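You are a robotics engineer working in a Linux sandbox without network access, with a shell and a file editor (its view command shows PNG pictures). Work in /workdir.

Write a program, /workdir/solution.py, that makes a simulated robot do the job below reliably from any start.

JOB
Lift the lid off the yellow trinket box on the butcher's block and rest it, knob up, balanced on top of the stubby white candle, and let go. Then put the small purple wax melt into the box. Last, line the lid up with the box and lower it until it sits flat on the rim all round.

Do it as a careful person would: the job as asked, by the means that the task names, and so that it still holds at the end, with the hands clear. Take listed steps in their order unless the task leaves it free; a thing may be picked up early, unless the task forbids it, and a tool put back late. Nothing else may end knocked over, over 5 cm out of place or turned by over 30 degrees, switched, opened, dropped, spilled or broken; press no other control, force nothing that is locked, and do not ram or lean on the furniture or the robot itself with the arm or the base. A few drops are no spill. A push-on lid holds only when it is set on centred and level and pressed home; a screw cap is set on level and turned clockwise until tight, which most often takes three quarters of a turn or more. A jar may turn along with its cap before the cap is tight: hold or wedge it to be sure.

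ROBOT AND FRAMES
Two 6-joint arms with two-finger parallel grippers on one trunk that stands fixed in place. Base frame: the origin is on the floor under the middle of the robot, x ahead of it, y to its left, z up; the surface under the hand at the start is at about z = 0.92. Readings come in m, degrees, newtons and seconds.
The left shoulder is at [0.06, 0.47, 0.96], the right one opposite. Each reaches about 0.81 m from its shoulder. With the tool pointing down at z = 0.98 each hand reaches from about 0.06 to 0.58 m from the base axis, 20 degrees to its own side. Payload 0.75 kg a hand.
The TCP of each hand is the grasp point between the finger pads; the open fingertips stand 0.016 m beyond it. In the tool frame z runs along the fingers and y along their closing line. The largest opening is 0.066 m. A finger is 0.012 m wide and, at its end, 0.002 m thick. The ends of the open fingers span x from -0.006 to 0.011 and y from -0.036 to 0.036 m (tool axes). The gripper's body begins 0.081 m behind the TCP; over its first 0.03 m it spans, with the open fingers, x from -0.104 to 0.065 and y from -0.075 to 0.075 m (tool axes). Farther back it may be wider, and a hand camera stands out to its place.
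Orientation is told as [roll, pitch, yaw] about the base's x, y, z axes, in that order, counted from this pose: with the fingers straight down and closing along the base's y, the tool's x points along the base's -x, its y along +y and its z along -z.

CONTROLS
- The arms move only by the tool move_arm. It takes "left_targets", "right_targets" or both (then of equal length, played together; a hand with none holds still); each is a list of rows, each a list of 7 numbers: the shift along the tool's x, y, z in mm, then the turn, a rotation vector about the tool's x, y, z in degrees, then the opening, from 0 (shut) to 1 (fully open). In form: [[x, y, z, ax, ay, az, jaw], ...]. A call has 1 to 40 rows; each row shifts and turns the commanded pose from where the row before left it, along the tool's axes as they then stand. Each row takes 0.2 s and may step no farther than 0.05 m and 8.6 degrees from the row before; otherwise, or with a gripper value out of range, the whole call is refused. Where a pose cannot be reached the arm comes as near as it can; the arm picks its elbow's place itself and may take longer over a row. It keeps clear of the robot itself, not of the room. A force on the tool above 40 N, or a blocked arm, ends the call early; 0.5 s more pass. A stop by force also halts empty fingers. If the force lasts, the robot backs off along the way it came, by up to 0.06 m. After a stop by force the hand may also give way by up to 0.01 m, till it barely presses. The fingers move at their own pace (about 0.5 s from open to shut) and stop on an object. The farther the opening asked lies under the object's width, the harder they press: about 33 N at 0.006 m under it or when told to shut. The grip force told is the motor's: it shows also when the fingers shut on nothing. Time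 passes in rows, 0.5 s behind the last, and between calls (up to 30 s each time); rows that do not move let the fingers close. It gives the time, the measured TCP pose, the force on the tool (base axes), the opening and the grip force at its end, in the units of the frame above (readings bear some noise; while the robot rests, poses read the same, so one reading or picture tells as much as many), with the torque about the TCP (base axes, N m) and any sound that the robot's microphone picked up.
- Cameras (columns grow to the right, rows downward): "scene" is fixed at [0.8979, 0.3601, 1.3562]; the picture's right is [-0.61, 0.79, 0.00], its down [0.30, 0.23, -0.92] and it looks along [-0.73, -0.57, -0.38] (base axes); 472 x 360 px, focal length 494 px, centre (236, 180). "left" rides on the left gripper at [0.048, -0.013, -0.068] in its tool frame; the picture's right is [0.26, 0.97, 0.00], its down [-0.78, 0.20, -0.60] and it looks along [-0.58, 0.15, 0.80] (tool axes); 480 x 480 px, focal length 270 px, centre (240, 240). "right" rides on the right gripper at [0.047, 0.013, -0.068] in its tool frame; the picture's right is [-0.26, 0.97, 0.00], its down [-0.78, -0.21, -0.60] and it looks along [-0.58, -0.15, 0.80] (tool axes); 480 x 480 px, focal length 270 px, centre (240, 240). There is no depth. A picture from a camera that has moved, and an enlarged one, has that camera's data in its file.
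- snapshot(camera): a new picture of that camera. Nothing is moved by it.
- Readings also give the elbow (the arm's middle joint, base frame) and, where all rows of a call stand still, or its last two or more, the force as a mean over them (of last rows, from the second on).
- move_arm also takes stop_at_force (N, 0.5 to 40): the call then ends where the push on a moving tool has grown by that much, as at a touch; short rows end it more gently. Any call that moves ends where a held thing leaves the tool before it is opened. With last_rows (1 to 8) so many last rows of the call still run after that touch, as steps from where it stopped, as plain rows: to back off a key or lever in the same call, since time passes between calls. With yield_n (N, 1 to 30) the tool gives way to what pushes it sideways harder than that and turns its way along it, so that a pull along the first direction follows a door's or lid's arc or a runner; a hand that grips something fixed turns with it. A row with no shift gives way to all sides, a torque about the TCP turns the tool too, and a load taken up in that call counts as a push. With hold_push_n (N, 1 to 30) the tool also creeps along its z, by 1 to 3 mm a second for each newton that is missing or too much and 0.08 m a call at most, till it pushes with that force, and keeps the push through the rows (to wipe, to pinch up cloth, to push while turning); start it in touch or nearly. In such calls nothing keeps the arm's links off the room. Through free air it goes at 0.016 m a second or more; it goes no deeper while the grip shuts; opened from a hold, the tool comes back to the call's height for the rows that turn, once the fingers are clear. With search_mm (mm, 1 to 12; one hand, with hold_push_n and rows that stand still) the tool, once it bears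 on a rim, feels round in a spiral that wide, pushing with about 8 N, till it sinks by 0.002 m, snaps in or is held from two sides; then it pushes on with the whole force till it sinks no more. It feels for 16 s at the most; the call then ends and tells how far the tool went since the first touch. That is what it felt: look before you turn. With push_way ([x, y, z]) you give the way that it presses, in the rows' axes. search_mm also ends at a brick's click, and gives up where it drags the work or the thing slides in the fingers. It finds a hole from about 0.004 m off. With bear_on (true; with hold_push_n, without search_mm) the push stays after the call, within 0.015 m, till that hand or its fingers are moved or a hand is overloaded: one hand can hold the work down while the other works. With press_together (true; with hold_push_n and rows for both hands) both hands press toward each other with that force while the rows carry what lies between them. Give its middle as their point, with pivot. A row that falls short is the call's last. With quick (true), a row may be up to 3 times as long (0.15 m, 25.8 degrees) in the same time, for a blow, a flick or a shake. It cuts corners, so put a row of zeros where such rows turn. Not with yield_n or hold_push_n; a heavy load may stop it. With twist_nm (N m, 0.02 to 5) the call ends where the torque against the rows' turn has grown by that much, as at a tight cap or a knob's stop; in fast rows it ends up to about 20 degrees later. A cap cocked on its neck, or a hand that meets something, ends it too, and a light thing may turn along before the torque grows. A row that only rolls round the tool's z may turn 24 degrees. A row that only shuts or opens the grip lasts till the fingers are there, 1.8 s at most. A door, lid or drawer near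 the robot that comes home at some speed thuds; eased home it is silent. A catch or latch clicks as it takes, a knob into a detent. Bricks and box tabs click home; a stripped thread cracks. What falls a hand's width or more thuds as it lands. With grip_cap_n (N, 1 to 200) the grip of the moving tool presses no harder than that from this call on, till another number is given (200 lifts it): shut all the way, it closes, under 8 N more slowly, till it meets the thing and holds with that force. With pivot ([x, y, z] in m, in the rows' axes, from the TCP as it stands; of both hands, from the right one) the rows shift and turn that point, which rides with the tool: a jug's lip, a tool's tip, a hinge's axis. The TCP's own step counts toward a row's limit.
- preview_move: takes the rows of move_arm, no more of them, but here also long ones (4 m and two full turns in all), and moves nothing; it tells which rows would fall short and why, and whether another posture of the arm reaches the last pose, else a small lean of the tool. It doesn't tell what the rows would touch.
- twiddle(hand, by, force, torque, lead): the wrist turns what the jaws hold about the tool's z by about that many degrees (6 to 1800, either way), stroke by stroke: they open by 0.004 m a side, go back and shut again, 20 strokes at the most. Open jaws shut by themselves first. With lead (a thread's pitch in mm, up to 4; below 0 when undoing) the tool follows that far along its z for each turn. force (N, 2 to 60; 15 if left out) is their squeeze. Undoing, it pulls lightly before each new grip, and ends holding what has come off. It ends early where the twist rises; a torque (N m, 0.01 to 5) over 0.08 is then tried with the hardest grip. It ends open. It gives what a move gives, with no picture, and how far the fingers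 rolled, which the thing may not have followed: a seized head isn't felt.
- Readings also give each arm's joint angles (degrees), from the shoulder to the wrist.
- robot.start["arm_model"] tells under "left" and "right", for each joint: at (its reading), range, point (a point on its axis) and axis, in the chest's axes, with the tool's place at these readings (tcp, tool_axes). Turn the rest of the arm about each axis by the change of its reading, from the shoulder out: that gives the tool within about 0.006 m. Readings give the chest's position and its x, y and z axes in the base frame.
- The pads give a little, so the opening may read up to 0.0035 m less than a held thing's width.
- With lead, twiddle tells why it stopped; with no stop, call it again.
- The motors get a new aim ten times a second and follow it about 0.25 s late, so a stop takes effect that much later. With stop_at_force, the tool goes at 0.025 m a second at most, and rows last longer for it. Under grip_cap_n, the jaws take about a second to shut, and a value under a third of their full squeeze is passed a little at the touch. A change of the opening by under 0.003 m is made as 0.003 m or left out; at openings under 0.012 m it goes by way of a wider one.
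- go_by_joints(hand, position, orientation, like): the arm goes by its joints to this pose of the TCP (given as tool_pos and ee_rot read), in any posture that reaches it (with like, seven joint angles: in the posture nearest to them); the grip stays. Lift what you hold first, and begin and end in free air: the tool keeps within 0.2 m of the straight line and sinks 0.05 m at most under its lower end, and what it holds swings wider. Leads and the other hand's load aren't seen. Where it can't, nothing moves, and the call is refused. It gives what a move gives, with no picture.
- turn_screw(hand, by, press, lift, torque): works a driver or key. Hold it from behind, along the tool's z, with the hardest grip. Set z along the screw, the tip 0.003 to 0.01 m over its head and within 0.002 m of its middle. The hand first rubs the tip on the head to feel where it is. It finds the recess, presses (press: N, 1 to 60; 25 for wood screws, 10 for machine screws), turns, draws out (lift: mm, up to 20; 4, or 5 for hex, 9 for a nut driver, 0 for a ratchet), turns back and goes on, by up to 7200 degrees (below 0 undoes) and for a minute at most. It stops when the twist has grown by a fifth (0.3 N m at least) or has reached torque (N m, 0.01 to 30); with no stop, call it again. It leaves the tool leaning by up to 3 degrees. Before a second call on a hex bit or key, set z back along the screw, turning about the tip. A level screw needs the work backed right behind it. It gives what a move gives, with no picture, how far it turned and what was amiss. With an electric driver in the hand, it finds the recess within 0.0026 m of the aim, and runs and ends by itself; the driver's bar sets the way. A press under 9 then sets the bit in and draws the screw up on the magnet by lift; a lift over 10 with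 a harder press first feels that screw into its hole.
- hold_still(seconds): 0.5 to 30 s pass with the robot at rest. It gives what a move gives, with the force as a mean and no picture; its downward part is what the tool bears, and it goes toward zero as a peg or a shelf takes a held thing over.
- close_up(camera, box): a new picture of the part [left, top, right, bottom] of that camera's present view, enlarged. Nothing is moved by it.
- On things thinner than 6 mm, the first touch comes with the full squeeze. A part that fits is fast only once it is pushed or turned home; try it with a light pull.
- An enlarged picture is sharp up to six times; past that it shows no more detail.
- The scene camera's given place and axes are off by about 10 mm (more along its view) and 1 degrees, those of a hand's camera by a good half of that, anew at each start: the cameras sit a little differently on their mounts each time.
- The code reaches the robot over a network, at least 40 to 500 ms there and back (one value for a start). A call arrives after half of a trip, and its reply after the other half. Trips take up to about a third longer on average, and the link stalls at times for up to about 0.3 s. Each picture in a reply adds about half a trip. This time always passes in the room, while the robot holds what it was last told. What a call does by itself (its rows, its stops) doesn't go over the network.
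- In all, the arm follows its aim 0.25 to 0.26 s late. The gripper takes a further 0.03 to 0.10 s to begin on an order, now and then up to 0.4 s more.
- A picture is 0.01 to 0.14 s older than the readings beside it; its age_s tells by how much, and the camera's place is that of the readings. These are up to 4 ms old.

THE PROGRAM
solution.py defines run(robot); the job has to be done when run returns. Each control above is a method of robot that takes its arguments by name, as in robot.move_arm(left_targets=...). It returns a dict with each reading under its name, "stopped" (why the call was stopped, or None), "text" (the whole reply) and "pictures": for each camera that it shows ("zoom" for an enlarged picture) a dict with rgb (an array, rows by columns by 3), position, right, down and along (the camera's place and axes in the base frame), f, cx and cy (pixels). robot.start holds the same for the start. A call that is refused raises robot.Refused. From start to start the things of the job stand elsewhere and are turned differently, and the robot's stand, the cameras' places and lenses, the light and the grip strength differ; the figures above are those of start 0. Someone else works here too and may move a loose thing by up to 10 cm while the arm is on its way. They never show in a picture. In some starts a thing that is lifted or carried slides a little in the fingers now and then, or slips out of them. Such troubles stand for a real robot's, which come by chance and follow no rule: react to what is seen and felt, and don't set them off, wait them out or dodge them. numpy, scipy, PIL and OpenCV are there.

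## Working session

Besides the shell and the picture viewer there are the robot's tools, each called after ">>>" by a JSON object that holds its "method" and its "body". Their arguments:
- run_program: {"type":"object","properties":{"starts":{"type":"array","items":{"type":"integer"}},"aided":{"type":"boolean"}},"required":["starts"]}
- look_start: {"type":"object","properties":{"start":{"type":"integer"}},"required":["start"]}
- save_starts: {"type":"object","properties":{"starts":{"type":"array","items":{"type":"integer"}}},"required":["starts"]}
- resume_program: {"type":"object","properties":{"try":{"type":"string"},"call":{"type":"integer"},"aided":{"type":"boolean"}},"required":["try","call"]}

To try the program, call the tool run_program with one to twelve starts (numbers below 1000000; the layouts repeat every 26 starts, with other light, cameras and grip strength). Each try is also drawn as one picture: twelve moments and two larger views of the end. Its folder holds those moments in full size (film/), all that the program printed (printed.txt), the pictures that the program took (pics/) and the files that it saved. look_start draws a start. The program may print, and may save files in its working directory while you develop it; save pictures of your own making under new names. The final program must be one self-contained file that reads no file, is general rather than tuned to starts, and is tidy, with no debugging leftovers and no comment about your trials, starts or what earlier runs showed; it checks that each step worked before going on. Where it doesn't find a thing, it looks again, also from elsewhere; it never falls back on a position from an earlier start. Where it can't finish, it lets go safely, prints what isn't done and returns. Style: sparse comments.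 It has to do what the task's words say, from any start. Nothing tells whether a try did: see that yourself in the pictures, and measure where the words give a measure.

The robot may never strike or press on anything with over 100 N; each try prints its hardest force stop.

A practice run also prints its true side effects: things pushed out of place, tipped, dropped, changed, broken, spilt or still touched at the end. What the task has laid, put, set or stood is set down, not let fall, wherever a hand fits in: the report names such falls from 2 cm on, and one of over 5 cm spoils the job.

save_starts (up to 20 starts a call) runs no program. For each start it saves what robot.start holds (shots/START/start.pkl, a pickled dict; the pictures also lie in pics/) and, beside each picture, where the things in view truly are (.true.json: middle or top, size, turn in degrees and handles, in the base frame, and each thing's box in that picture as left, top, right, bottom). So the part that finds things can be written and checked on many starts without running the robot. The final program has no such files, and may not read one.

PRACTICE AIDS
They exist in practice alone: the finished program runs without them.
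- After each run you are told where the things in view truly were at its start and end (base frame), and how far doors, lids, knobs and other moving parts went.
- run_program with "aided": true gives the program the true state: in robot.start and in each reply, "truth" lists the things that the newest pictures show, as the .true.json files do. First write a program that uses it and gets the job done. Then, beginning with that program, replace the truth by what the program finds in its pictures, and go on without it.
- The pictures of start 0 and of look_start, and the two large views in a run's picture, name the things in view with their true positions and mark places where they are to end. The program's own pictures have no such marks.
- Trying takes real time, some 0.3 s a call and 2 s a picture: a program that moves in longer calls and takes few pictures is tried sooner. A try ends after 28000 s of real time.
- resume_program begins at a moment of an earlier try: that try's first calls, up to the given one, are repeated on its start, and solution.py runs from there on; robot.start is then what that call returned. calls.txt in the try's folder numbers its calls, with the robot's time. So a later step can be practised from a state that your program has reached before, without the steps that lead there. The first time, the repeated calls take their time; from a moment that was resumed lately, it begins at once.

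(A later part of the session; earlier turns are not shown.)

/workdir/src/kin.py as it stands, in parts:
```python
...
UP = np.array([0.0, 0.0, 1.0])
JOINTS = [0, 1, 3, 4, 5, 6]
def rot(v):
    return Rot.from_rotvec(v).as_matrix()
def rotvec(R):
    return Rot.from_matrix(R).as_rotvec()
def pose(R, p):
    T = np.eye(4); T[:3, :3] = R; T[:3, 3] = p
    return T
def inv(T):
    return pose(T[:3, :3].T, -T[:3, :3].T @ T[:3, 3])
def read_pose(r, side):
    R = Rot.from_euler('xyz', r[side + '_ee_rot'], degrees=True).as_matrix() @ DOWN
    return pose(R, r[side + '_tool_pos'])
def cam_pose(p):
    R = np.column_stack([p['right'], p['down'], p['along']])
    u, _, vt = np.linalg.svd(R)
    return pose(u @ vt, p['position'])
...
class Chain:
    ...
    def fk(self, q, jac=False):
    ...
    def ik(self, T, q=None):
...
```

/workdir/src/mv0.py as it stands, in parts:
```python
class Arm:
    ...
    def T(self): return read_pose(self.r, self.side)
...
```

```bash
cd /workdir; ls runs; cat runs/*_start8/printed.txt | head -40
```

```text
003_start0
004_start8
6.2 [-2.1  1.4  2.3] [ 0.2  -0.3  -0.24] [46.9, 22.2, 0.0, 40.7, 0.2, 116.9, 0.3] [-14.0, 13.3, -14.3]
8.8 [-1.8  3.9  4.6] [ 0.29  0.3  -0.08] [43.9, 27.3, 0.0, 38.6, 0.3, 104.4, -0.1] [-13.0, 12.0, -9.2]
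11.2 [0.3 0.6 2.5] [ 0.4  -0.6   0.01] [34.4, 27.3, 0.0, 42.7, 0.4, 109.5, -0.1] [-8.3, 4.6, -4.0]
14.1 [0.3 1.2 1.9] [ 0.5  -0.2  -0.19] [34.4, 27.3, 0.0, 42.7, 0.4, 109.6, 29.9] [-8.7, 6.2, -4.5]
18.3 [0.1 1.1 1.4] [ 0.3  -0.2  -0.29] [34.4, 27.7, 0.0, 42.1, 0.4, 110.2, -29.9] [-18.2, 12.3, -13.7]
21.4 [  3.1  -0.6 -10.7] [ 0.6  1.6 -0. ] [34.2, 11.1, 0.0, 72.0, 0.8, 78.5, -0.6] [16.5, -10.1, 8.0]
23.8 [-3.   1.8  0.4] [ 0.74  0.5  -0.16] [26.2, 12.5, 0.0, 72.1, 0.9, 76.0, -0.4] [-14.4, 6.3, -5.8]
26.3 [  2.    0.4 -11.5] [ 0.43  1.5  -0.56] [26.2, 4.7, 0.0, 88.9, 0.8, 52.9, -0.3] [16.5, -7.4, 5.2]
29.5 [0.  5.7 3.7] [-0.09 -0.1  -0.56] [45.2, 22.5, 0.0, 61.1, 0.2, 61.3, 0.0] [-13.4, 14.8, -8.4]
31.8 [1.8 1.8 6.1] [-0.04 -0.3  -0.48] [45.4, 22.9, 0.0, 66.0, 0.2, 55.9, 0.0] [1.6, -1.1, 5.6]
34.1 [  2.9  -0.7 -17.1] [ 0.03  2.   -0.5 ] [45.5, 19.5, 0.0, 78.9, 0.2, 38.6, 0.1] [13.3, -12.3, 2.0]
36.5 [-0.2  2.3  1.5] [-0.14  0.   -0.14] [49.2, 33.9, 0.0, 52.9, -0.1, 48.3, 0.2] [-8.7, 11.3, -3.5]
38.8 [2.6 0.8 2.5] [-0.02 -0.   -0.32] [53.9, 36.8, 0.0, 47.7, 0.2, 50.6, 0.0] [-11.4, 15.8, -5.7]
41.6 [  1.1  -4.1 -16.2] [ 0.14  1.9  -0.06] [45.9, 19.7, 0.0, 78.5, -0.1, 38.7, 0.3] [13.8, -15.8, 2.5]
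44.3 [  2.6  -3.7 -13.2] [ 0.45  1.   -0.23] [38.0, 10.5, 0.0, 81.8, 0.5, 53.9, -0.1] [13.0, -11.2, 2.2]
46.9 [-1.5  0.3  3.2] [ 0.22 -0.1  -0.4 ] [45.7, 22.8, 0.0, 66.7, 0.2, 55.5, 0.2] [-12.5, 14.0, -7.0]
49.4 [ 1.2 -1.8 -7.2] [-0.12  1.   -0.17] [54.1, 22.6, 0.0, 68.4, -0.1, 54.9, 0.3] [9.8, -12.6, 6.1]
51.9 [-0.8 -0.1  5. ] [ 0.15  0.1  -0.07] [45.7, 23.0, 0.0, 65.8, 0.2, 56.2, 0.0] [-13.9, 13.5, -7.8]
54.2 [0.7 0.4 4.1] [ 0.19 -0.   -0.15] [45.5, 24.5, 0.0, 54.0, 0.3, 66.6, -0.1] [-15.1, 15.2, -11.1]
56.5 [  0.6  -1.  -10.1] [ 0.2   1.4  -0.15] [45.7, 24.3, 0.0, 66.2, 0.2, 55.9, 0.0] [12.9, -12.3, 5.3]
59.0 [-0.2  1.2 -3.2] [-0.    0.5  -0.15] [49.1, 24.2, 0.0, 65.3, -12.2, 57.9, 22.0] [-8.6, 11.4, -6.6]
61.5 [ 0.9 -2.2 -6.8] [ 0.18  1.   -0.32] [45.7, 24.3, 0.0, 65.8, 0.2, 56.0, 0.2] [10.3, -11.6, 5.0]
63.9 [-0.9  0.3 -2.8] [ 0.15  0.4  -0.07] [42.2, 24.3, 0.0, 65.2, 12.5, 58.1, -22.0] [-12.3, 9.9, -7.5]
66.4 [ 2.1 -0.1 -9. ] [ 0.04  1.1  -0.24] [45.5, 24.2, 0.0, 66.2, 0.1, 55.7, -0.1] [5.8, -4.5, 0.7]
69.5 [ 0.4 -0.3 -9.1] [ 0.06  1.   -0.24] [46.8, 10.5, 0.0, 90.3, 0.1, 70.3, 0.1] [6.9, -6.5, -2.3]
72.2 [ 1.  -0.4 -6.7] [ 0.03  1.2  -0.3 ] [46.8, -0.3, 0.0, 108.2, 0.1, 43.4, 0.1] [11.9, -8.6, 1.2]
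75.0 [0.3 1.8 0.7] [ 0.1  -0.3  -0.24] [46.6, 22.3, 0.0, 40.8, 0.2, 116.6, 0.0] [-15.3, 15.0, -16.5]
78.1 [1.  1.1 5.8] [ 0.01 -0.1   0.01] [45.5, 23.0, 0.0, 65.8, 0.2, 56.1, -0.3] [1.2, -1.9, 5.8]
80.2 [0.3 0.9 2.6] [0.01 0.1  0.01] [45.5, 23.3, 0.0, 65.9, 0.2, 56.1, -0.3] [-8.5, 8.0, -1.4]
82.3 [-0.3  0.9  2.2] [0.01 0.2  0.01] [45.5, 23.4, 0.0, 65.8, 0.2, 56.1, -0.4] [-11.2, 10.4, -3.5]
84.3 [-0.8  0.8  2.4] [0.01 0.1  0.01] [45.4, 23.4, 0.0, 65.7, 0.3, 56.1, -0.4] [-13.9, 13.6, -6.3]
86.4 [-1.1  1.2  2.2] [0.11 0.1  0.01] [45.3, 23.5, 0.0, 65.6, 0.3, 56.1, -0.5] [-12.8, 12.1, -4.2]
88.5 [0.2 1.1 2.3] [0.11 0.1  0.01] [45.3, 23.6, 0.0, 65.5, 0.3, 56.1, -0.5] [-10.0, 9.2, -3.4]
90.5 [1.3 1.1 2.3] [0.11 0.1  0.01] [45.3, 23.6, 0.0, 65.5, 0.3, 56.1, -0.5] [-3.6, 5.3, -0.6]
92.6 [2.1 1.  1.9] [0.11 0.2  0.01] [45.3, 23.6, 0.0, 65.5, 0.3, 56.1, -0.5] [4.7, -4.7, 4.9]
94.6 [ 1.7  0.6 -0.5] [0.11 0.5  0.01] [45.5, 23.6, 0.0, 65.8, 0.2, 56.1, -0.3] [6.5, -5.5, 6.4]
96.7 [ 2.3  0.8 -3.1] [0.11 0.6  0.01] [45.5, 23.6, 0.0, 66.3, 0.2, 55.8, -0.3] [8.1, -7.3, 7.0]
98.8 [ 2.5  0.3 -4.2] [ 0.05  0.7  -0.07] [45.6, 23.6, 0.0, 66.5, 0.2, 55.7, -0.2] [9.1, -8.6, 6.8]
100.8 [ 3.3  0.4 -4.6] [ 0.15  0.7  -0.07] [45.6, 23.6, 0.0, 66.5, 0.2, 55.7, -0.2] [8.1, -6.8, 4.8]
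102.8 [ 2.1 -0.4 -6.9] [ 0.15  1.   -0.07] [45.8, 23.5, 0.0, 67.0, 0.1, 55.5, 0.1] [9.7, -9.6, 5.1]
```

```bash
cd /workdir; cat > dev/util.py <<'E'
import sys,pickle,glob,numpy as np,cv2
sys.path.insert(0,'/workdir/src')
np.set_printoptions(precision=2,suppress=True,linewidth=200)
def load(run):
    if not str(run).startswith('runs/'): run=glob.glob('/workdir/runs/%03d_*'%int(run))[0]
    f=open(run+'/log.pkl','rb'); out=[]
    while True:
        try: out.append(pickle.load(f))
        except EOFError: break
    return out
def mont(ims,cols,name='/workdir/v.png',size=None,labels=None):
    ims=[np.ascontiguousarray(i if i.ndim==3 else np.dstack([i]*3)) for i in ims]
    if size: ims=[cv2.resize(i,(size,int(size*i.shape[0]/i.shape[1])),interpolation=cv2.INTER_AREA) for i in ims]
    h=max(i.shape[0] for i in ims); w=max(i.shape[1] for i in ims)
    ims=[np.pad(i,((0,h-i.shape[0]),(0,w-i.shape[1]),(0,0))) for i in ims]
    for k,i in enumerate(ims): cv2.putText(i,str(labels[k] if labels else k),(4,16),0,0.55,(0,255,0),2)
    while len(ims)%cols: ims.append(np.zeros_like(ims[0]))
    cv2.imwrite(name,np.vstack([np.hstack(ims[i:i+cols]) for i in range(0,len(ims),cols)])[:,:,::-1])
E
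python3 - <<'E'
import sys; sys.path.insert(0,'dev')
from util import *
L=load(4)
P=[r['pictures']['left'] for n,k,r in L if n=='snapshot']
print(len(P), [k for k in L[3][2]])
idx=[0,1,2,5,6,7,8,9,10,11,12,25]
mont([P[i]['rgb'] for i in idx],4,size=380,labels=idx)
E
```

```text
64 ['stopped', 'text', 'taken', 'truth', 'pictures']
```

View /workdir/v.png

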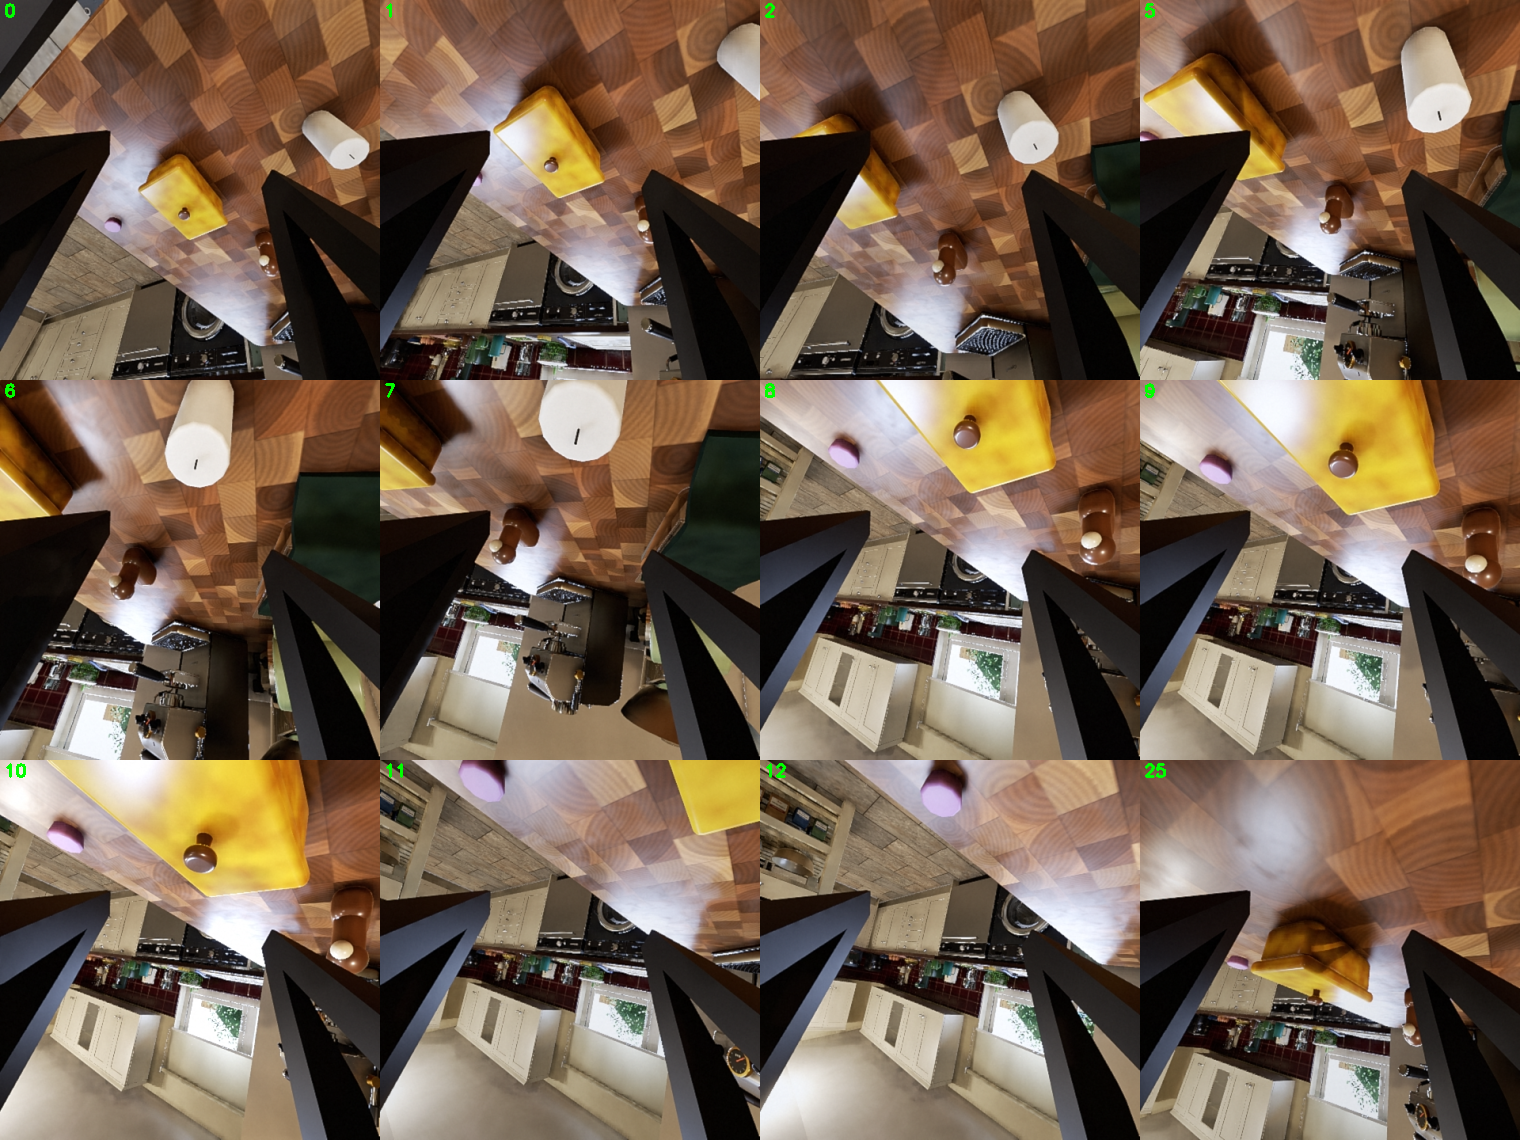

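```bash
cd /workdir; cat > dev/sfm.py <<'E'
from util import *
from kin import *
from scipy.optimize import least_squares
from scipy.sparse import lil_matrix
Z=0.92
def K(p): return np.array([[p['f'],0,p['cx']-0.5],[0,p['f'],p['cy']-0.5],[0,0,1]])
def rays(p,uv): return np.c_[(uv[:,0]-p['cx']+0.5)/p['f'],(uv[:,1]-p['cy']+0.5)/p['f'],np.ones(len(uv))]
sift=cv2.SIFT_create(contrastThreshold=0.015)
def objmask(rgb):
    h=cv2.cvtColor(rgb,cv2.COLOR_RGB2HSV).astype(int)
    wood=((h[...,0]<19)|(h[...,0]>170))&(h[...,2]>45)&(h[...,1]>40)
    return cv2.erode(cv2.morphologyEx(wood.astype(np.uint8),cv2.MORPH_CLOSE,np.ones((3,3))),np.ones((5,5)))
def plane_feats(p,T,x0=0.2,y0=-0.35,res=0.001,n=(750,900)):
    G=np.array([[res,0,x0],[0,res,y0],[0,0,Z]])-np.outer(T[:3,3],[0,0,1])
    H=K(p)@T[:3,:3].T@G
    g=cv2.cvtColor(p['rgb'],cv2.COLOR_RGB2GRAY)
    w=cv2.warpPerspective(g,H,n,flags=cv2.INTER_CUBIC|cv2.WARP_INVERSE_MAP)
    m=cv2.warpPerspective(objmask(p['rgb']),H,n,flags=cv2.INTER_NEAREST|cv2.WARP_INVERSE_MAP)
    xx,yy=np.meshgrid(np.arange(n[0]),np.arange(n[1])); dep=H[2,0]*xx+H[2,1]*yy+H[2,2]
    m=m*(dep>0.02)*(dep**2/(T[2,3]-Z)<1.2)
    k,d=sift.detectAndCompute(w,m.astype(np.uint8))
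    if d is None: return np.zeros((0,2)),np.zeros((0,2)),np.zeros((0,128),np.float32)
    xy=np.array([a.pt for a in k])-0.25; uv=np.c_[xy,np.ones(len(xy))]@H.T
    return uv[:,:2]/uv[:,2:],xy*res,d
def room_feats(p,T):
    g=cv2.cvtColor(p['rgb'],cv2.COLOR_RGB2GRAY)
    dark=cv2.morphologyEx((g<45).astype(np.uint8),cv2.MORPH_OPEN,np.ones((9,9)))
    k,d=sift.detectAndCompute(g,1-cv2.dilate(dark,np.ones((13,13))))
    uv=np.array([a.pt for a in k])-0.25; r=rays(p,uv)@T[:3,:3].T; r/=np.linalg.norm(r,axis=1)[:,None]
    ok=r[:,2]>-0.25
    return uv[ok],r[ok],d[ok]
bf=cv2.BFMatcher()
def match(a,b):
    if len(a)<5 or len(b)<5: return np.zeros((0,2),int)
    return np.array([(m.queryIdx,m.trainIdx) for m,n in bf.knnMatch(a,b,k=2) if m.distance<0.75*n.distance]).reshape(-1,2)
def solve(P,T0,pairs,anch=[]):
    PF=[plane_feats(p,T) for p,T in zip(P,T0)]; RF=[room_feats(p,T) for p,T in zip(P,T0)]
    O=[]
    for i,j in pairs:
        m=match(PF[i][2],PF[j][2])
        if len(m)>=8:
            m=m[np.linalg.norm(PF[i][1][m[:,0]]-PF[j][1][m[:,1]],axis=1)<0.07]
        if len(m)>=8:
            H,inl=cv2.findHomography(PF[i][1][m[:,0]],PF[j][1][m[:,1]],cv2.RANSAC,0.0015)
            if H is not None and inl.sum()>=8:
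                m=m[inl[:,0]>0]; m=m[np.random.permutation(len(m))[:40]]
                for a,b in zip(rays(P[i],PF[i][0][m[:,0]]),rays(P[j],PF[j][0][m[:,1]])): O.append([i,j,0,*a,*b])
        m=match(RF[i][2],RF[j][2])
        if len(m)>=8:
            m=m[np.linalg.norm(RF[i][1][m[:,0]]-RF[j][1][m[:,1]],axis=1)<0.2]; m=m[np.random.permutation(len(m))[:40]]
            for a,b in zip(rays(P[i],RF[i][0][m[:,0]]),rays(P[j],RF[j][0][m[:,1]])): O.append([i,j,1,*a,*b])
    O=np.array(O); I,J,kind=O[:,:3].astype(int).T; A,B=O[:,3:6],O[:,6:]
    n=len(P); T0=np.array(T0)
    def poses(x):
        x=x.reshape(n,6); return Rot.from_rotvec(x[:,3:]).as_matrix()@T0[:,:3,:3],T0[:,:3,3]+x[:,:3]
    def res(x):
        R,t=poses(x)
        a=np.einsum('nij,nj->ni',R[I],A)
        rho=np.where(kind==0,a[:,2]/(Z-t[I,2]),0.4)
        b=np.einsum('nji,nj->ni',R[J],t[I]-t[J]); c=np.einsum('nji,nj->ni',R[J],a)
        q=c+rho[:,None]*b; e=270*(q[:,:2]/q[:,2:]-B[:,:2])
        d=270*(b[:,:2]-B[:,:2]*b[:,2:])/q[:,2:]*(kind==1)[:,None]*0.3/0.4
        dd=(d**2).sum(1,keepdims=True)+1e-12
        e=e-d*(d*e).sum(1,keepdims=True)/dd*(1-1/np.sqrt(1+dd))
        ea=[]
        for i,X,uv in anch:
            q=R[i].T@(X-t[i]); ea+=list(q[:2]/q[2]*P[i]['f']+[P[i]['cx']-.5,P[i]['cy']-.5]-uv)
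        return np.r_[e.ravel()/0.4,(x.reshape(n,6)/([0.03]*3+[0.2]*3)).ravel(),np.array(ea)/0.3]
    S=lil_matrix((2*len(O)+6*n+2*len(anch),6*n),dtype=int)
    for k in range(len(O)):
        S[2*k:2*k+2,6*I[k]:6*I[k]+6]=1; S[2*k:2*k+2,6*J[k]:6*J[k]+6]=1
    for k in range(6*n): S[2*len(O)+k,k]=1
    for k,(i,_,_) in enumerate(anch): S[2*len(O)+6*n+2*k:2*len(O)+6*n+2*k+2,6*i:6*i+6]=1
    from scipy.optimize._numdiff import approx_derivative,group_columns
    S=S.tocsr(); g=group_columns(S); x=np.zeros(6*n)
    for c in (100,50,30,10,5,3,2,2,2,2,2,2):
        r=res(x); Jm=approx_derivative(res,x,method='2-point',abs_step=1e-6,sparsity=(S,g))
        w=np.ones(len(r)); e2=(r[:2*len(O)].reshape(-1,2)**2).sum(1); w[:2*len(O)]=np.repeat(1/(1+e2/c**2),2)
        Hm=(Jm.T@Jm.multiply(w[:,None])).toarray(); x=x-np.linalg.solve(Hm,Jm.T@(w*r))
    r=res(x); e=np.linalg.norm(r[:2*len(O)].reshape(-1,2),axis=1)*0.4
    print('matches',(kind==0).sum(),(kind==1).sum(),'median px',np.median(e[kind==0]),np.median(e[kind==1]) if (kind==1).any() else 0,'anch',r[2*len(O)+6*n:]*0.3)
    R,t=poses(x)
    return [pose(a,b) for a,b in zip(R,t)],[((I==i)|(J==i))[(kind==0)&(e<1)].sum() for i in range(n)]
E
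python3 - <<'E'
import sys; sys.path.insert(0,'dev')
from util import *
L=load(4)
P=[r['pictures']['left'] for n,k,r in L if n=='snapshot']
ims=[]
for i,c in ((0,(444,197)),(0,(232,271)),(0,(143,284)),(2,(348,184)),(6,(247,106)),(1,(216,208)),(8,(260,70)),(12,(232,44))):
    ims.append(cv2.resize(cv2.getRectSubPix(P[i]['rgb'],(41,41),c),None,fx=8,fy=8,interpolation=cv2.INTER_CUBIC))
mont(ims,4)
E
```

```text
(no output)
```

View /workdir/v.png

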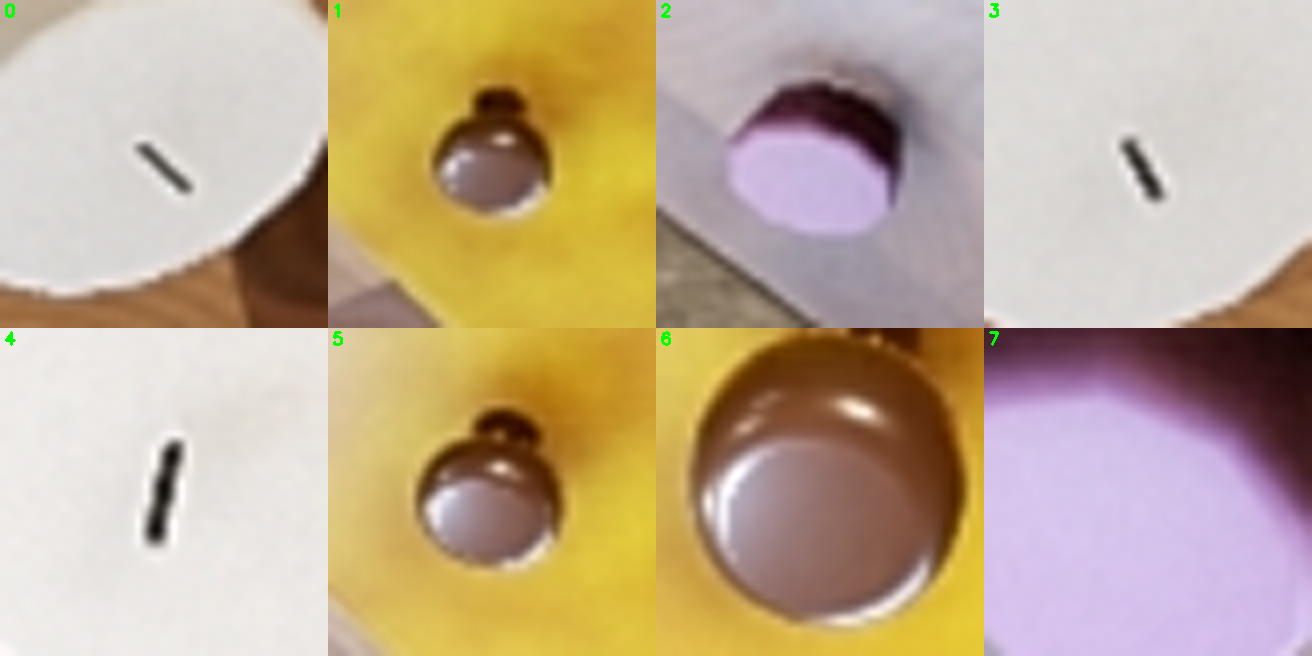

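```bash
cd /workdir; cat > dev/a1.py <<'E'
from sfm import *
L=load(4)
P=[];RD=[]
for n,k,r in L:
    if n=='move_arm': last=r
    if n=='snapshot': P.append(r['pictures']['left']); RD.append(last)
T0=[cam_pose(p) for p in P]
W=np.array([0.497,0.243,1.005]);KN=np.array([0.49,0.03,0.986]);M=np.array([0.481,-0.147,0.934])
anch=[(0,W,(441.1,194.9)),(0,KN,(232,271.1)),(0,M,(142,286)),(2,W,(345.5,181.4)),(6,W,(248.25,100.1)),(1,KN,(215.75,209.4)),(8,KN,(261,68.5))]
pairs=[(i,j) for i in range(27) for j in range(i)]+[(i,j) for i in range(27,64) for j in (0,1,8,9,15,i-1)]
T,cnt=solve(P,T0,pairs,anch)
pickle.dump((T,T0,RD,cnt),open('dev/a1.pkl','wb'))
for i in range(64):
    Tr=read_pose(RD[i],'left'); 
    C=np.array([[0.256,-0.775,-0.577,0.0475],[0.967,0.205,0.152,-0.013],[0,-0.597,0.802,-0.068],[0,0,0,1]])
    Tt=T[i]@inv(T0[i])@Tr
    q=RD[i]['left_joint angles']; A=rot(UP*np.radians(-q[0]))
    print(i,cnt[i],A.T@(Tt[:3,3]-Tr[:3,3])*1000,A.T@np.degrees(rotvec(Tt[:3,:3]@Tr[:3,:3].T)),np.array(q)[JOINTS], (inv(Tr)@T0[i])[:3,3]*1000)
E
time python3 dev/a1.py
```

```text
matches 17272 13913 median px 0.2883565094094481 0.5968466517126585 anch [-0.22 -0.04  0.29 -0.51 -0.27  0.27 -0.33 -0.01 -0.26  0.14  0.24 -0.59  0.48 -0.01]
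0 2253 [ 1.54 -4.64 -5.13] [-2.78 -2.   -3.62] [ 46.9  22.2  40.7   0.2 116.9   0.3] [ 46.85 -12.17 -68.2 ]
1 2142 [ 2.64 -3.85 -3.21] [-2.3  -1.99 -3.52] [ 43.9  27.3  38.6   0.3 104.4  -0.1] [ 47.06 -12.39 -67.84]
2 633 [ 1.22 -3.05 -5.53] [-2.85 -1.95 -3.36] [ 34.4  27.3  42.7   0.4 109.5  -0.1] [ 47.02 -12.   -68.11]
3 499 [ 0.8  -1.79 -5.61] [-2.73 -2.19 -3.33] [ 34.4  27.3  42.7   0.4 109.6  29.9] [ 46.96 -12.64 -68.26]
4 526 [ 1.04 -4.33 -5.46] [-2.89 -1.66 -3.37] [ 34.4  27.7  42.1   0.4 110.2 -29.9] [ 47.11 -11.93 -68.3 ]
5 491 [ 3.52 -3.15 -1.86] [-1.9  -1.96 -2.85] [34.2 11.1 72.   0.8 78.5 -0.6] [ 46.92 -12.22 -67.86]
6 355 [ 3.51 -1.98 -2.54] [-1.75 -1.93 -2.78] [26.2 12.5 72.1  0.9 76.  -0.4] [ 47.02 -12.43 -67.72]
7 387 [ 4.3  -0.43  0.53] [-0.98 -1.9  -2.17] [26.2  4.7 88.9  0.8 52.9 -0.3] [ 46.92 -12.35 -67.35]
8 2027 [ 4.53 -2.38  1.65] [-0.93 -2.   -2.54] [45.2 22.5 61.1  0.2 61.3  0. ] [ 46.84 -12.45 -67.69]
9 2045 [ 4.97 -2.38  1.8 ] [-0.92 -1.93 -2.37] [45.4 22.9 66.   0.2 55.9  0. ] [ 47.34 -11.95 -67.64]
10 625 [ 5.28 -0.55  3.29] [-0.49 -1.93 -1.75] [45.5 19.5 78.9  0.2 38.6  0.1] [ 47.02 -12.19 -67.67]
11 373 [ 4.93 -1.11  4.06] [-0.48 -1.96 -2.13] [49.2 33.9 52.9 -0.1 48.3  0.2] [ 47.19 -12.41 -67.55]
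12 250 [ 5.38 -1.88  4.29] [-0.46 -2.01 -2.23] [53.9 36.8 47.7  0.2 50.6  0. ] [ 47.17 -12.12 -67.47]
13 633 [ 5.08 -0.57  3.35] [-0.5  -1.93 -1.79] [45.9 19.7 78.5 -0.1 38.7  0.3] [ 47.02 -12.11 -67.51]
14 591 [ 4.58 -1.78  1.16] [-1.   -1.95 -2.25] [38.  10.5 81.8  0.5 53.9 -0.1] [ 47.32 -12.13 -67.86]
15 1974 [ 5.08 -2.27  1.72] [-0.94 -1.95 -2.36] [45.7 22.8 66.7  0.2 55.5  0.2] [ 47.16 -12.74 -67.5 ]
16 158 [ 6.28 -3.35  1.7 ] [-0.97 -2.   -2.33] [54.1 22.6 68.4 -0.1 54.9  0.3] [ 47.23 -11.92 -67.68]
17 656 [ 4.83 -2.36  1.7 ] [-0.96 -1.96 -2.37] [45.7 23.  65.8  0.2 56.2  0. ] [ 46.98 -12.   -67.48]
18 601 [ 4.34 -2.74  1.71] [-0.92 -1.99 -2.74] [45.5 24.5 54.   0.3 66.6 -0.1] [ 46.77 -11.99 -67.72]
19 668 [ 5.05 -2.25  1.57] [-1.05 -1.97 -2.34] [45.7 24.3 66.2  0.2 55.9  0. ] [ 47.11 -12.2  -67.61]
20 799 [ 4.28 -1.44 -0.05] [-1.02 -1.46 -2.65] [ 49.1  24.2  65.3 -12.2  57.9  22. ] [ 46.85 -12.58 -67.61]
21 643 [ 5.23 -2.16  1.56] [-0.98 -1.96 -2.34] [45.7 24.3 65.8  0.2 56.   0.2] [ 47.24 -12.26 -67.73]
22 673 [ 5.04 -3.1   2.93] [-1.07 -2.36 -2.02] [ 42.2  24.3  65.2  12.5  58.1 -22. ] [ 46.99 -11.82 -67.85]
23 651 [ 5.2  -2.17  1.38] [-1.02 -1.97 -2.32] [45.5 24.2 66.2  0.1 55.7 -0.1] [ 46.77 -12.23 -67.89]
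24 216 [ 4.03 -5.53 -3.15] [-2.42 -1.95 -2.35] [46.8 10.5 90.3  0.1 70.3  0.1] [ 47.13 -12.11 -67.89]
25 294 [ 5.53 -3.31  0.13] [-1.17 -1.96 -1.84] [ 46.8  -0.3 108.2   0.1  43.4   0.1] [ 47.08 -12.08 -67.84]
26 867 [ 1.66 -4.3  -4.81] [-2.8  -2.   -3.63] [ 46.6  22.3  40.8   0.2 116.6   0. ] [ 47.13 -12.2  -67.93]
27 270 [ 4.85 -2.44  1.73] [-0.93 -1.95 -2.37] [45.5 23.  65.8  0.2 56.1 -0.3] [ 47.19 -12.05 -67.27]
28 268 [ 5.19 -2.24  1.6 ] [-0.93 -1.96 -2.36] [45.5 23.3 65.9  0.2 56.1 -0.3] [ 46.96 -12.19 -67.76]
29 269 [ 5.18 -2.15  1.75] [-0.94 -1.95 -2.36] [45.5 23.4 65.8  0.2 56.1 -0.4] [ 47.03 -12.12 -67.63]
30 263 [ 5.14 -1.9   1.59] [-0.98 -1.94 -2.37] [45.4 23.4 65.7  0.3 56.1 -0.4] [ 46.91 -12.12 -67.72]
31 260 [ 5.01 -1.99  1.8 ] [-0.99 -1.94 -2.35] [45.3 23.5 65.6  0.3 56.1 -0.5] [ 46.9  -12.59 -67.57]
32 266 [ 4.79 -2.14  1.82] [-0.97 -1.96 -2.36] [45.3 23.6 65.5  0.3 56.1 -0.5] [ 46.79 -12.44 -67.49]
33 255 [ 4.88 -2.28  1.79] [-0.96 -1.96 -2.35] [45.3 23.6 65.5  0.3 56.1 -0.5] [ 46.79 -12.44 -67.49]
34 267 [ 4.91 -2.14  1.85] [-0.99 -1.97 -2.34] [45.3 23.6 65.5  0.3 56.1 -0.5] [ 46.96 -12.44 -67.33]
35 270 [ 4.84 -2.31  1.52] [-0.98 -1.96 -2.36] [45.5 23.6 65.8  0.2 56.1 -0.3] [ 46.98 -12.23 -67.45]
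36 254 [ 5.02 -2.01  1.51] [-0.96 -1.97 -2.35] [45.5 23.6 66.3  0.2 55.8 -0.3] [ 47.04 -12.59 -67.57]
37 267 [ 4.93 -2.26  1.45] [-0.99 -1.97 -2.36] [45.6 23.6 66.5  0.2 55.7 -0.2] [ 46.95 -12.1  -67.71]
38 268 [ 5.01 -2.03  1.45] [-1.04 -1.97 -2.36] [45.6 23.6 66.5  0.2 55.7 -0.2] [ 46.83 -12.29 -67.74]
39 258 [ 5.2  -2.15  1.55] [-1.04 -1.95 -2.34] [45.8 23.5 67.   0.1 55.5  0.1] [ 47.13 -12.14 -67.57]
40 262 [ 5.09 -2.17  1.52] [-1.03 -2.   -2.34] [45.9 23.5 67.4  0.1 55.3  0.1] [ 47.03 -12.28 -67.66]
41 268 [ 5.07 -1.99  1.56] [-1.04 -1.97 -2.33] [45.9 23.5 67.6  0.1 55.1  0.1] [ 46.91 -12.28 -67.74]
42 249 [ 5.1  -2.12  1.57] [-1.02 -1.97 -2.32] [45.9 23.4 67.8  0.1 54.9  0.1] [ 47.02 -12.28 -67.58]
43 246 [ 4.93 -2.1   1.62] [-1.01 -1.97 -2.29] [45.9 23.4 68.1  0.1 54.6  0.1] [ 46.79 -12.07 -67.7 ]
44 259 [ 4.9  -2.13  1.57] [-1.   -1.97 -2.28] [45.9 23.4 68.1  0.1 54.6  0.2] [ 46.79 -12.14 -67.83]
45 253 [ 4.84 -2.18  1.61] [-1.01 -1.96 -2.3 ] [45.9 23.4 68.1  0.1 54.6  0.2] [ 46.79 -12.   -67.83]
46 263 [ 4.92 -2.25  1.61] [-1.01 -1.94 -2.29] [45.9 23.4 68.1  0.  54.6  0.2] [ 47.02 -11.86 -67.74]
47 262 [ 5.06 -1.92  1.48] [-1.06 -1.95 -2.34] [45.9 23.3 68.   0.  54.9  0.2] [ 47.15 -12.07 -67.86]
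48 259 [ 4.91 -2.11  1.38] [-1.02 -1.98 -2.33] [45.9 23.3 67.8  0.  55.1  0.2] [ 46.92 -12.07 -67.79]
49 238 [ 5.23 -2.46  1.33] [-0.97 -1.99 -2.31] [45.9 23.3 67.7  0.  55.3  0.2] [ 47.1  -11.86 -67.91]
50 249 [ 5.   -2.29  1.44] [-0.99 -1.96 -2.33] [45.9 23.3 67.5  0.  55.5  0.2] [ 46.97 -12.14 -67.75]
51 262 [ 5.05 -2.13  1.35] [-1.03 -1.97 -2.34] [45.9 23.3 67.3  0.  55.7  0.2] [ 46.91 -12.07 -67.71]
52 267 [ 4.98 -2.19  1.55] [-1.02 -1.96 -2.33] [45.9 23.2 67.2  0.  55.7  0.2] [ 46.74 -12.07 -67.87]
53 265 [ 5.04 -2.43  1.56] [-1.   -1.95 -2.34] [45.9 23.2 67.2  0.  55.7  0.2] [ 46.68 -11.86 -67.83]
54 267 [ 4.98 -2.37  1.61] [-0.99 -1.97 -2.34] [45.9 23.2 67.2  0.1 55.7  0.1] [ 46.94 -12.06 -67.28]
55 266 [ 4.95 -2.    1.35] [-1.01 -1.99 -2.32] [45.8 23.1 67.4  0.2 55.7  0. ] [ 46.97 -12.07 -67.62]
56 256 [ 5.11 -2.17  1.36] [-1.05 -1.98 -2.35] [45.7 23.1 67.6  0.2 55.7 -0.1] [ 46.92 -12.   -67.67]
57 258 [ 5.06 -2.24  1.32] [-1.05 -1.98 -2.35] [45.7 23.1 67.7  0.2 55.6 -0.1] [ 46.8  -11.93 -67.71]
58 255 [ 4.98 -2.14  1.65] [-1.02 -1.95 -2.33] [45.7 23.  67.6  0.2 55.7 -0.1] [ 47.09 -12.21 -67.78]
59 261 [ 5.1  -2.27  1.22] [-0.97 -1.97 -2.33] [45.7 23.  67.2  0.2 55.7  0. ] [ 46.67 -12.   -67.91]
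60 260 [ 4.96 -2.28  1.6 ] [-0.98 -1.94 -2.33] [45.8 23.  66.9  0.2 55.8  0. ] [ 46.77 -11.93 -67.45]
61 253 [ 4.82 -2.16  1.37] [-1.02 -1.98 -2.34] [45.9 23.  66.6  0.1 55.9  0.1] [ 46.71 -12.15 -67.98]
62 252 [ 4.88 -2.45  1.8 ] [-0.98 -1.93 -2.33] [45.9 23.1 66.3  0.  56.1  0.2] [ 47.11 -11.93 -67.44]
63 189 [ 4.91 -2.38  1.47] [-0.96 -1.96 -2.36] [46.1 23.1 66.2 -0.1 56.1  0.4] [ 46.76 -12.08 -67.85]
real	0m27.706s
user	0m35.745s
sys	0m1.059s
```

```bash
cd /workdir; cat > dev/a2.py <<'E'
from util import *
from kin import *
from scipy.optimize import least_squares
T,T0,RD,cnt=pickle.load(open('dev/a1.pkl','rb'))
st=load(4)[0][2]; c=Chain(st,'left')
Cs=[inv(read_pose(r,'left'))@t for r,t in zip(RD,T0)]
C=pose(Rot.from_matrix([x[:3,:3] for x in Cs]).mean().as_matrix(),np.mean([x[:3,3] for x in Cs],0))
print(C.round(4).tolist())
Q=[];Qr=[]
for r,t in zip(RD,T0):
    q0=np.radians(r['left_joint angles'])[JOINTS]
    q,e=c.ik(t@inv(C),q0); Q.append(q); Qr.append(q0)
Q=np.array(Q);Qr=np.array(Qr)
print('ik-read',np.degrees(Q-Qr).mean(0),np.degrees(Q-Qr).std(0))
print('fk-read', np.array([c.fk(q)[:3,3]-r['left_tool_pos'] for q,r in zip(Qr,RD)]).std(0)*1000)
def grav(q):
    F,J,pt=c.fk(q,True); ax=J[3:].T
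    ms=[(1,(pt[1]+pt[2])/2,0.8),(2,(pt[2]+pt[4])/2,0.7),(5,pt[4]+0.4*(F[:3,3]-pt[4]),0.8)]
    return np.array([sum(m*ax[j]@np.cross(p-pt[j],[0,0,-9.8]) for k,p,m in ms if k>=j) for j in range(6)])
G=np.array([grav(q) for q in Q]); print(G[:27:3])
def model(x,mode):
    out=[]
    for q,g in zip(Q,G):
        d=x[:6]+(x[12:18]*g if mode>0 else 0)
        B=pose(rot(x[18:21]),x[21:24]) if mode>1 else np.eye(4)
        out.append(B@c.fk(q+d)@pose(rot(x[6:9]),x[9:12])@C)
    return out
def err(x,mode):
    return np.array([np.r_[(a[:3,3]-b[:3,3])*1000,np.degrees(rotvec(a[:3,:3]@b[:3,:3].T))] for a,b in zip(T,model(x,mode))])
for mode in (0,1,2):
    f=lambda x:np.r_[(err(x,mode)[:30]/([0.3]*3+[0.05]*3)).ravel(),x/([0.05]*6+[0.01]*3+[0.005]*3+[0.02]*6+[0.005]*3+[0.003]*3)]
    x=least_squares(f,np.zeros(24),x_scale=0.01,loss='soft_l1').x
    print(mode,'off',np.degrees(x[:6]),'mount',np.degrees(x[6:9]),x[9:12]*1000,'k',np.degrees(x[12:18]),'base',np.degrees(x[18:21]),x[21:24]*1000,'rms',err(x,mode).std(0))
    if mode==1: print(err(x,mode)[:27])
E
time python3 dev/a2.py
```

```text
[[0.2555, -0.7749, -0.5781, 0.047], [0.9668, 0.2045, 0.1533, -0.0122], [-0.0006, -0.5981, 0.8014, -0.0677], [0.0, 0.0, 0.0, 1.0]]
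ik-read [-0.01  0.06 -0.11  0.    0.05 -0.01] [0.04 0.05 0.08 0.05 0.06 0.05]
fk-read [0.28 0.27 0.42]
[[ 0.    6.15  3.01 -0.    0.   -0.  ]
 [ 0.    6.74  3.18 -0.    0.    0.  ]
 [ 0.    5.87  3.57 -0.01  0.21 -0.  ]
 [ 0.    6.94  3.74 -0.    0.36 -0.  ]
 [ 0.    8.05  3.81 -0.    0.44 -0.  ]
 [ 0.    6.93  3.74  0.    0.36 -0.  ]
 [ 0.    7.01  3.67 -0.    0.36 -0.  ]
 [ 0.    7.04  3.73 -0.    0.35 -0.  ]
 [ 0.    5.53  3.42 -0.    0.1  -0.  ]]
0 off [-0.63 -1.    0.83  2.34 -1.53 -3.14] mount [ 0.64 -0.2   0.09] [-0.36 -1.67  7.57] k [0. 0. 0. 0. 0. 0.] base [0. 0. 0.] [0. 0. 0.] rms [0.4  0.71 0.68 0.04 0.04 0.03]
1 off [-0.61 -0.84  2.76  2.34 -1.61 -3.12] mount [ 0.61 -0.25  0.09] [ 0.41 -1.53  7.36] k [-0.    0.   -0.62  0.29  0.9   0.  ] base [0. 0. 0.] [0. 0. 0.] rms [0.36 0.74 0.41 0.05 0.04 0.03]
[[-0.14  0.15 -0.21 -0.2  -0.    0.02]
 [ 0.34  0.63 -0.09 -0.17  0.01  0.05]
 [ 0.3   1.73 -1.39 -0.08  0.07  0.01]
 [ 0.05  3.55 -1.34 -0.11  0.14  0.02]
 [-0.32 -0.02 -1.3  -0.09  0.01  0.01]
 [ 1.01  1.23  0.03  0.01  0.1  -0.01]
 [ 1.07  2.23 -0.93  0.09  0.09 -0.  ]
 [ 0.82  2.23  0.32  0.09  0.07  0.02]
 [-0.14  0.32 -0.07 -0.01 -0.04  0.04]
 [-0.25 -0.14  0.01  0.04  0.01 -0.01]
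 [-0.35 -0.06  0.51  0.02 -0.04  0.01]
 [-0.98  0.27 -0.06 -0.04 -0.02  0.06]
 [-1.22 -0.35 -0.01 -0.07 -0.05  0.04]
 [-0.46  0.09  0.56  0.   -0.03 -0.01]
 [ 0.44  0.71  0.39  0.04  0.02  0.  ]
 [-0.14 -0.12 -0.02  0.01 -0.01 -0.01]
 [-0.34 -1.73  0.08 -0.01 -0.06 -0.02]
 [-0.32 -0.02 -0.06  0.    0.01  0.  ]
 [-0.17  0.29  0.09 -0.04 -0.03  0.05]
 [-0.16 -0.06 -0.04 -0.01  0.02 -0.  ]
 [-0.51  0.71  0.05  0.04  0.05 -0.01]
 [ 0.01 -0.15 -0.12  0.03 -0.01  0.01]
 [-0.33 -0.49 -0.07  0.01 -0.02  0.04]
 [-0.04 -0.14 -0.27 -0.01 -0.    0.01]
 [ 0.38 -1.24  0.49  0.01  0.1  -0.17]
 [ 0.3  -1.38  1.71 -0.06 -0.04 -0.11]
 [ 0.22  0.33  0.07 -0.21  0.   -0.  ]]
2 off [-0.45  0.08 -0.38  2.12 -1.42 -3.31] mount [ 0.56 -0.13  0.09] [-2.61  0.47  7.56] k [ 0.   -0.   -0.02  0.15  0.09  0.  ] base [-0.27  0.27  0.28] [-10.33  -3.05   3.16] rms [0.15 0.14 0.14 0.02 0.02 0.02]
real	0m16.179s
user	0m16.289s
sys	0m0.056s
```

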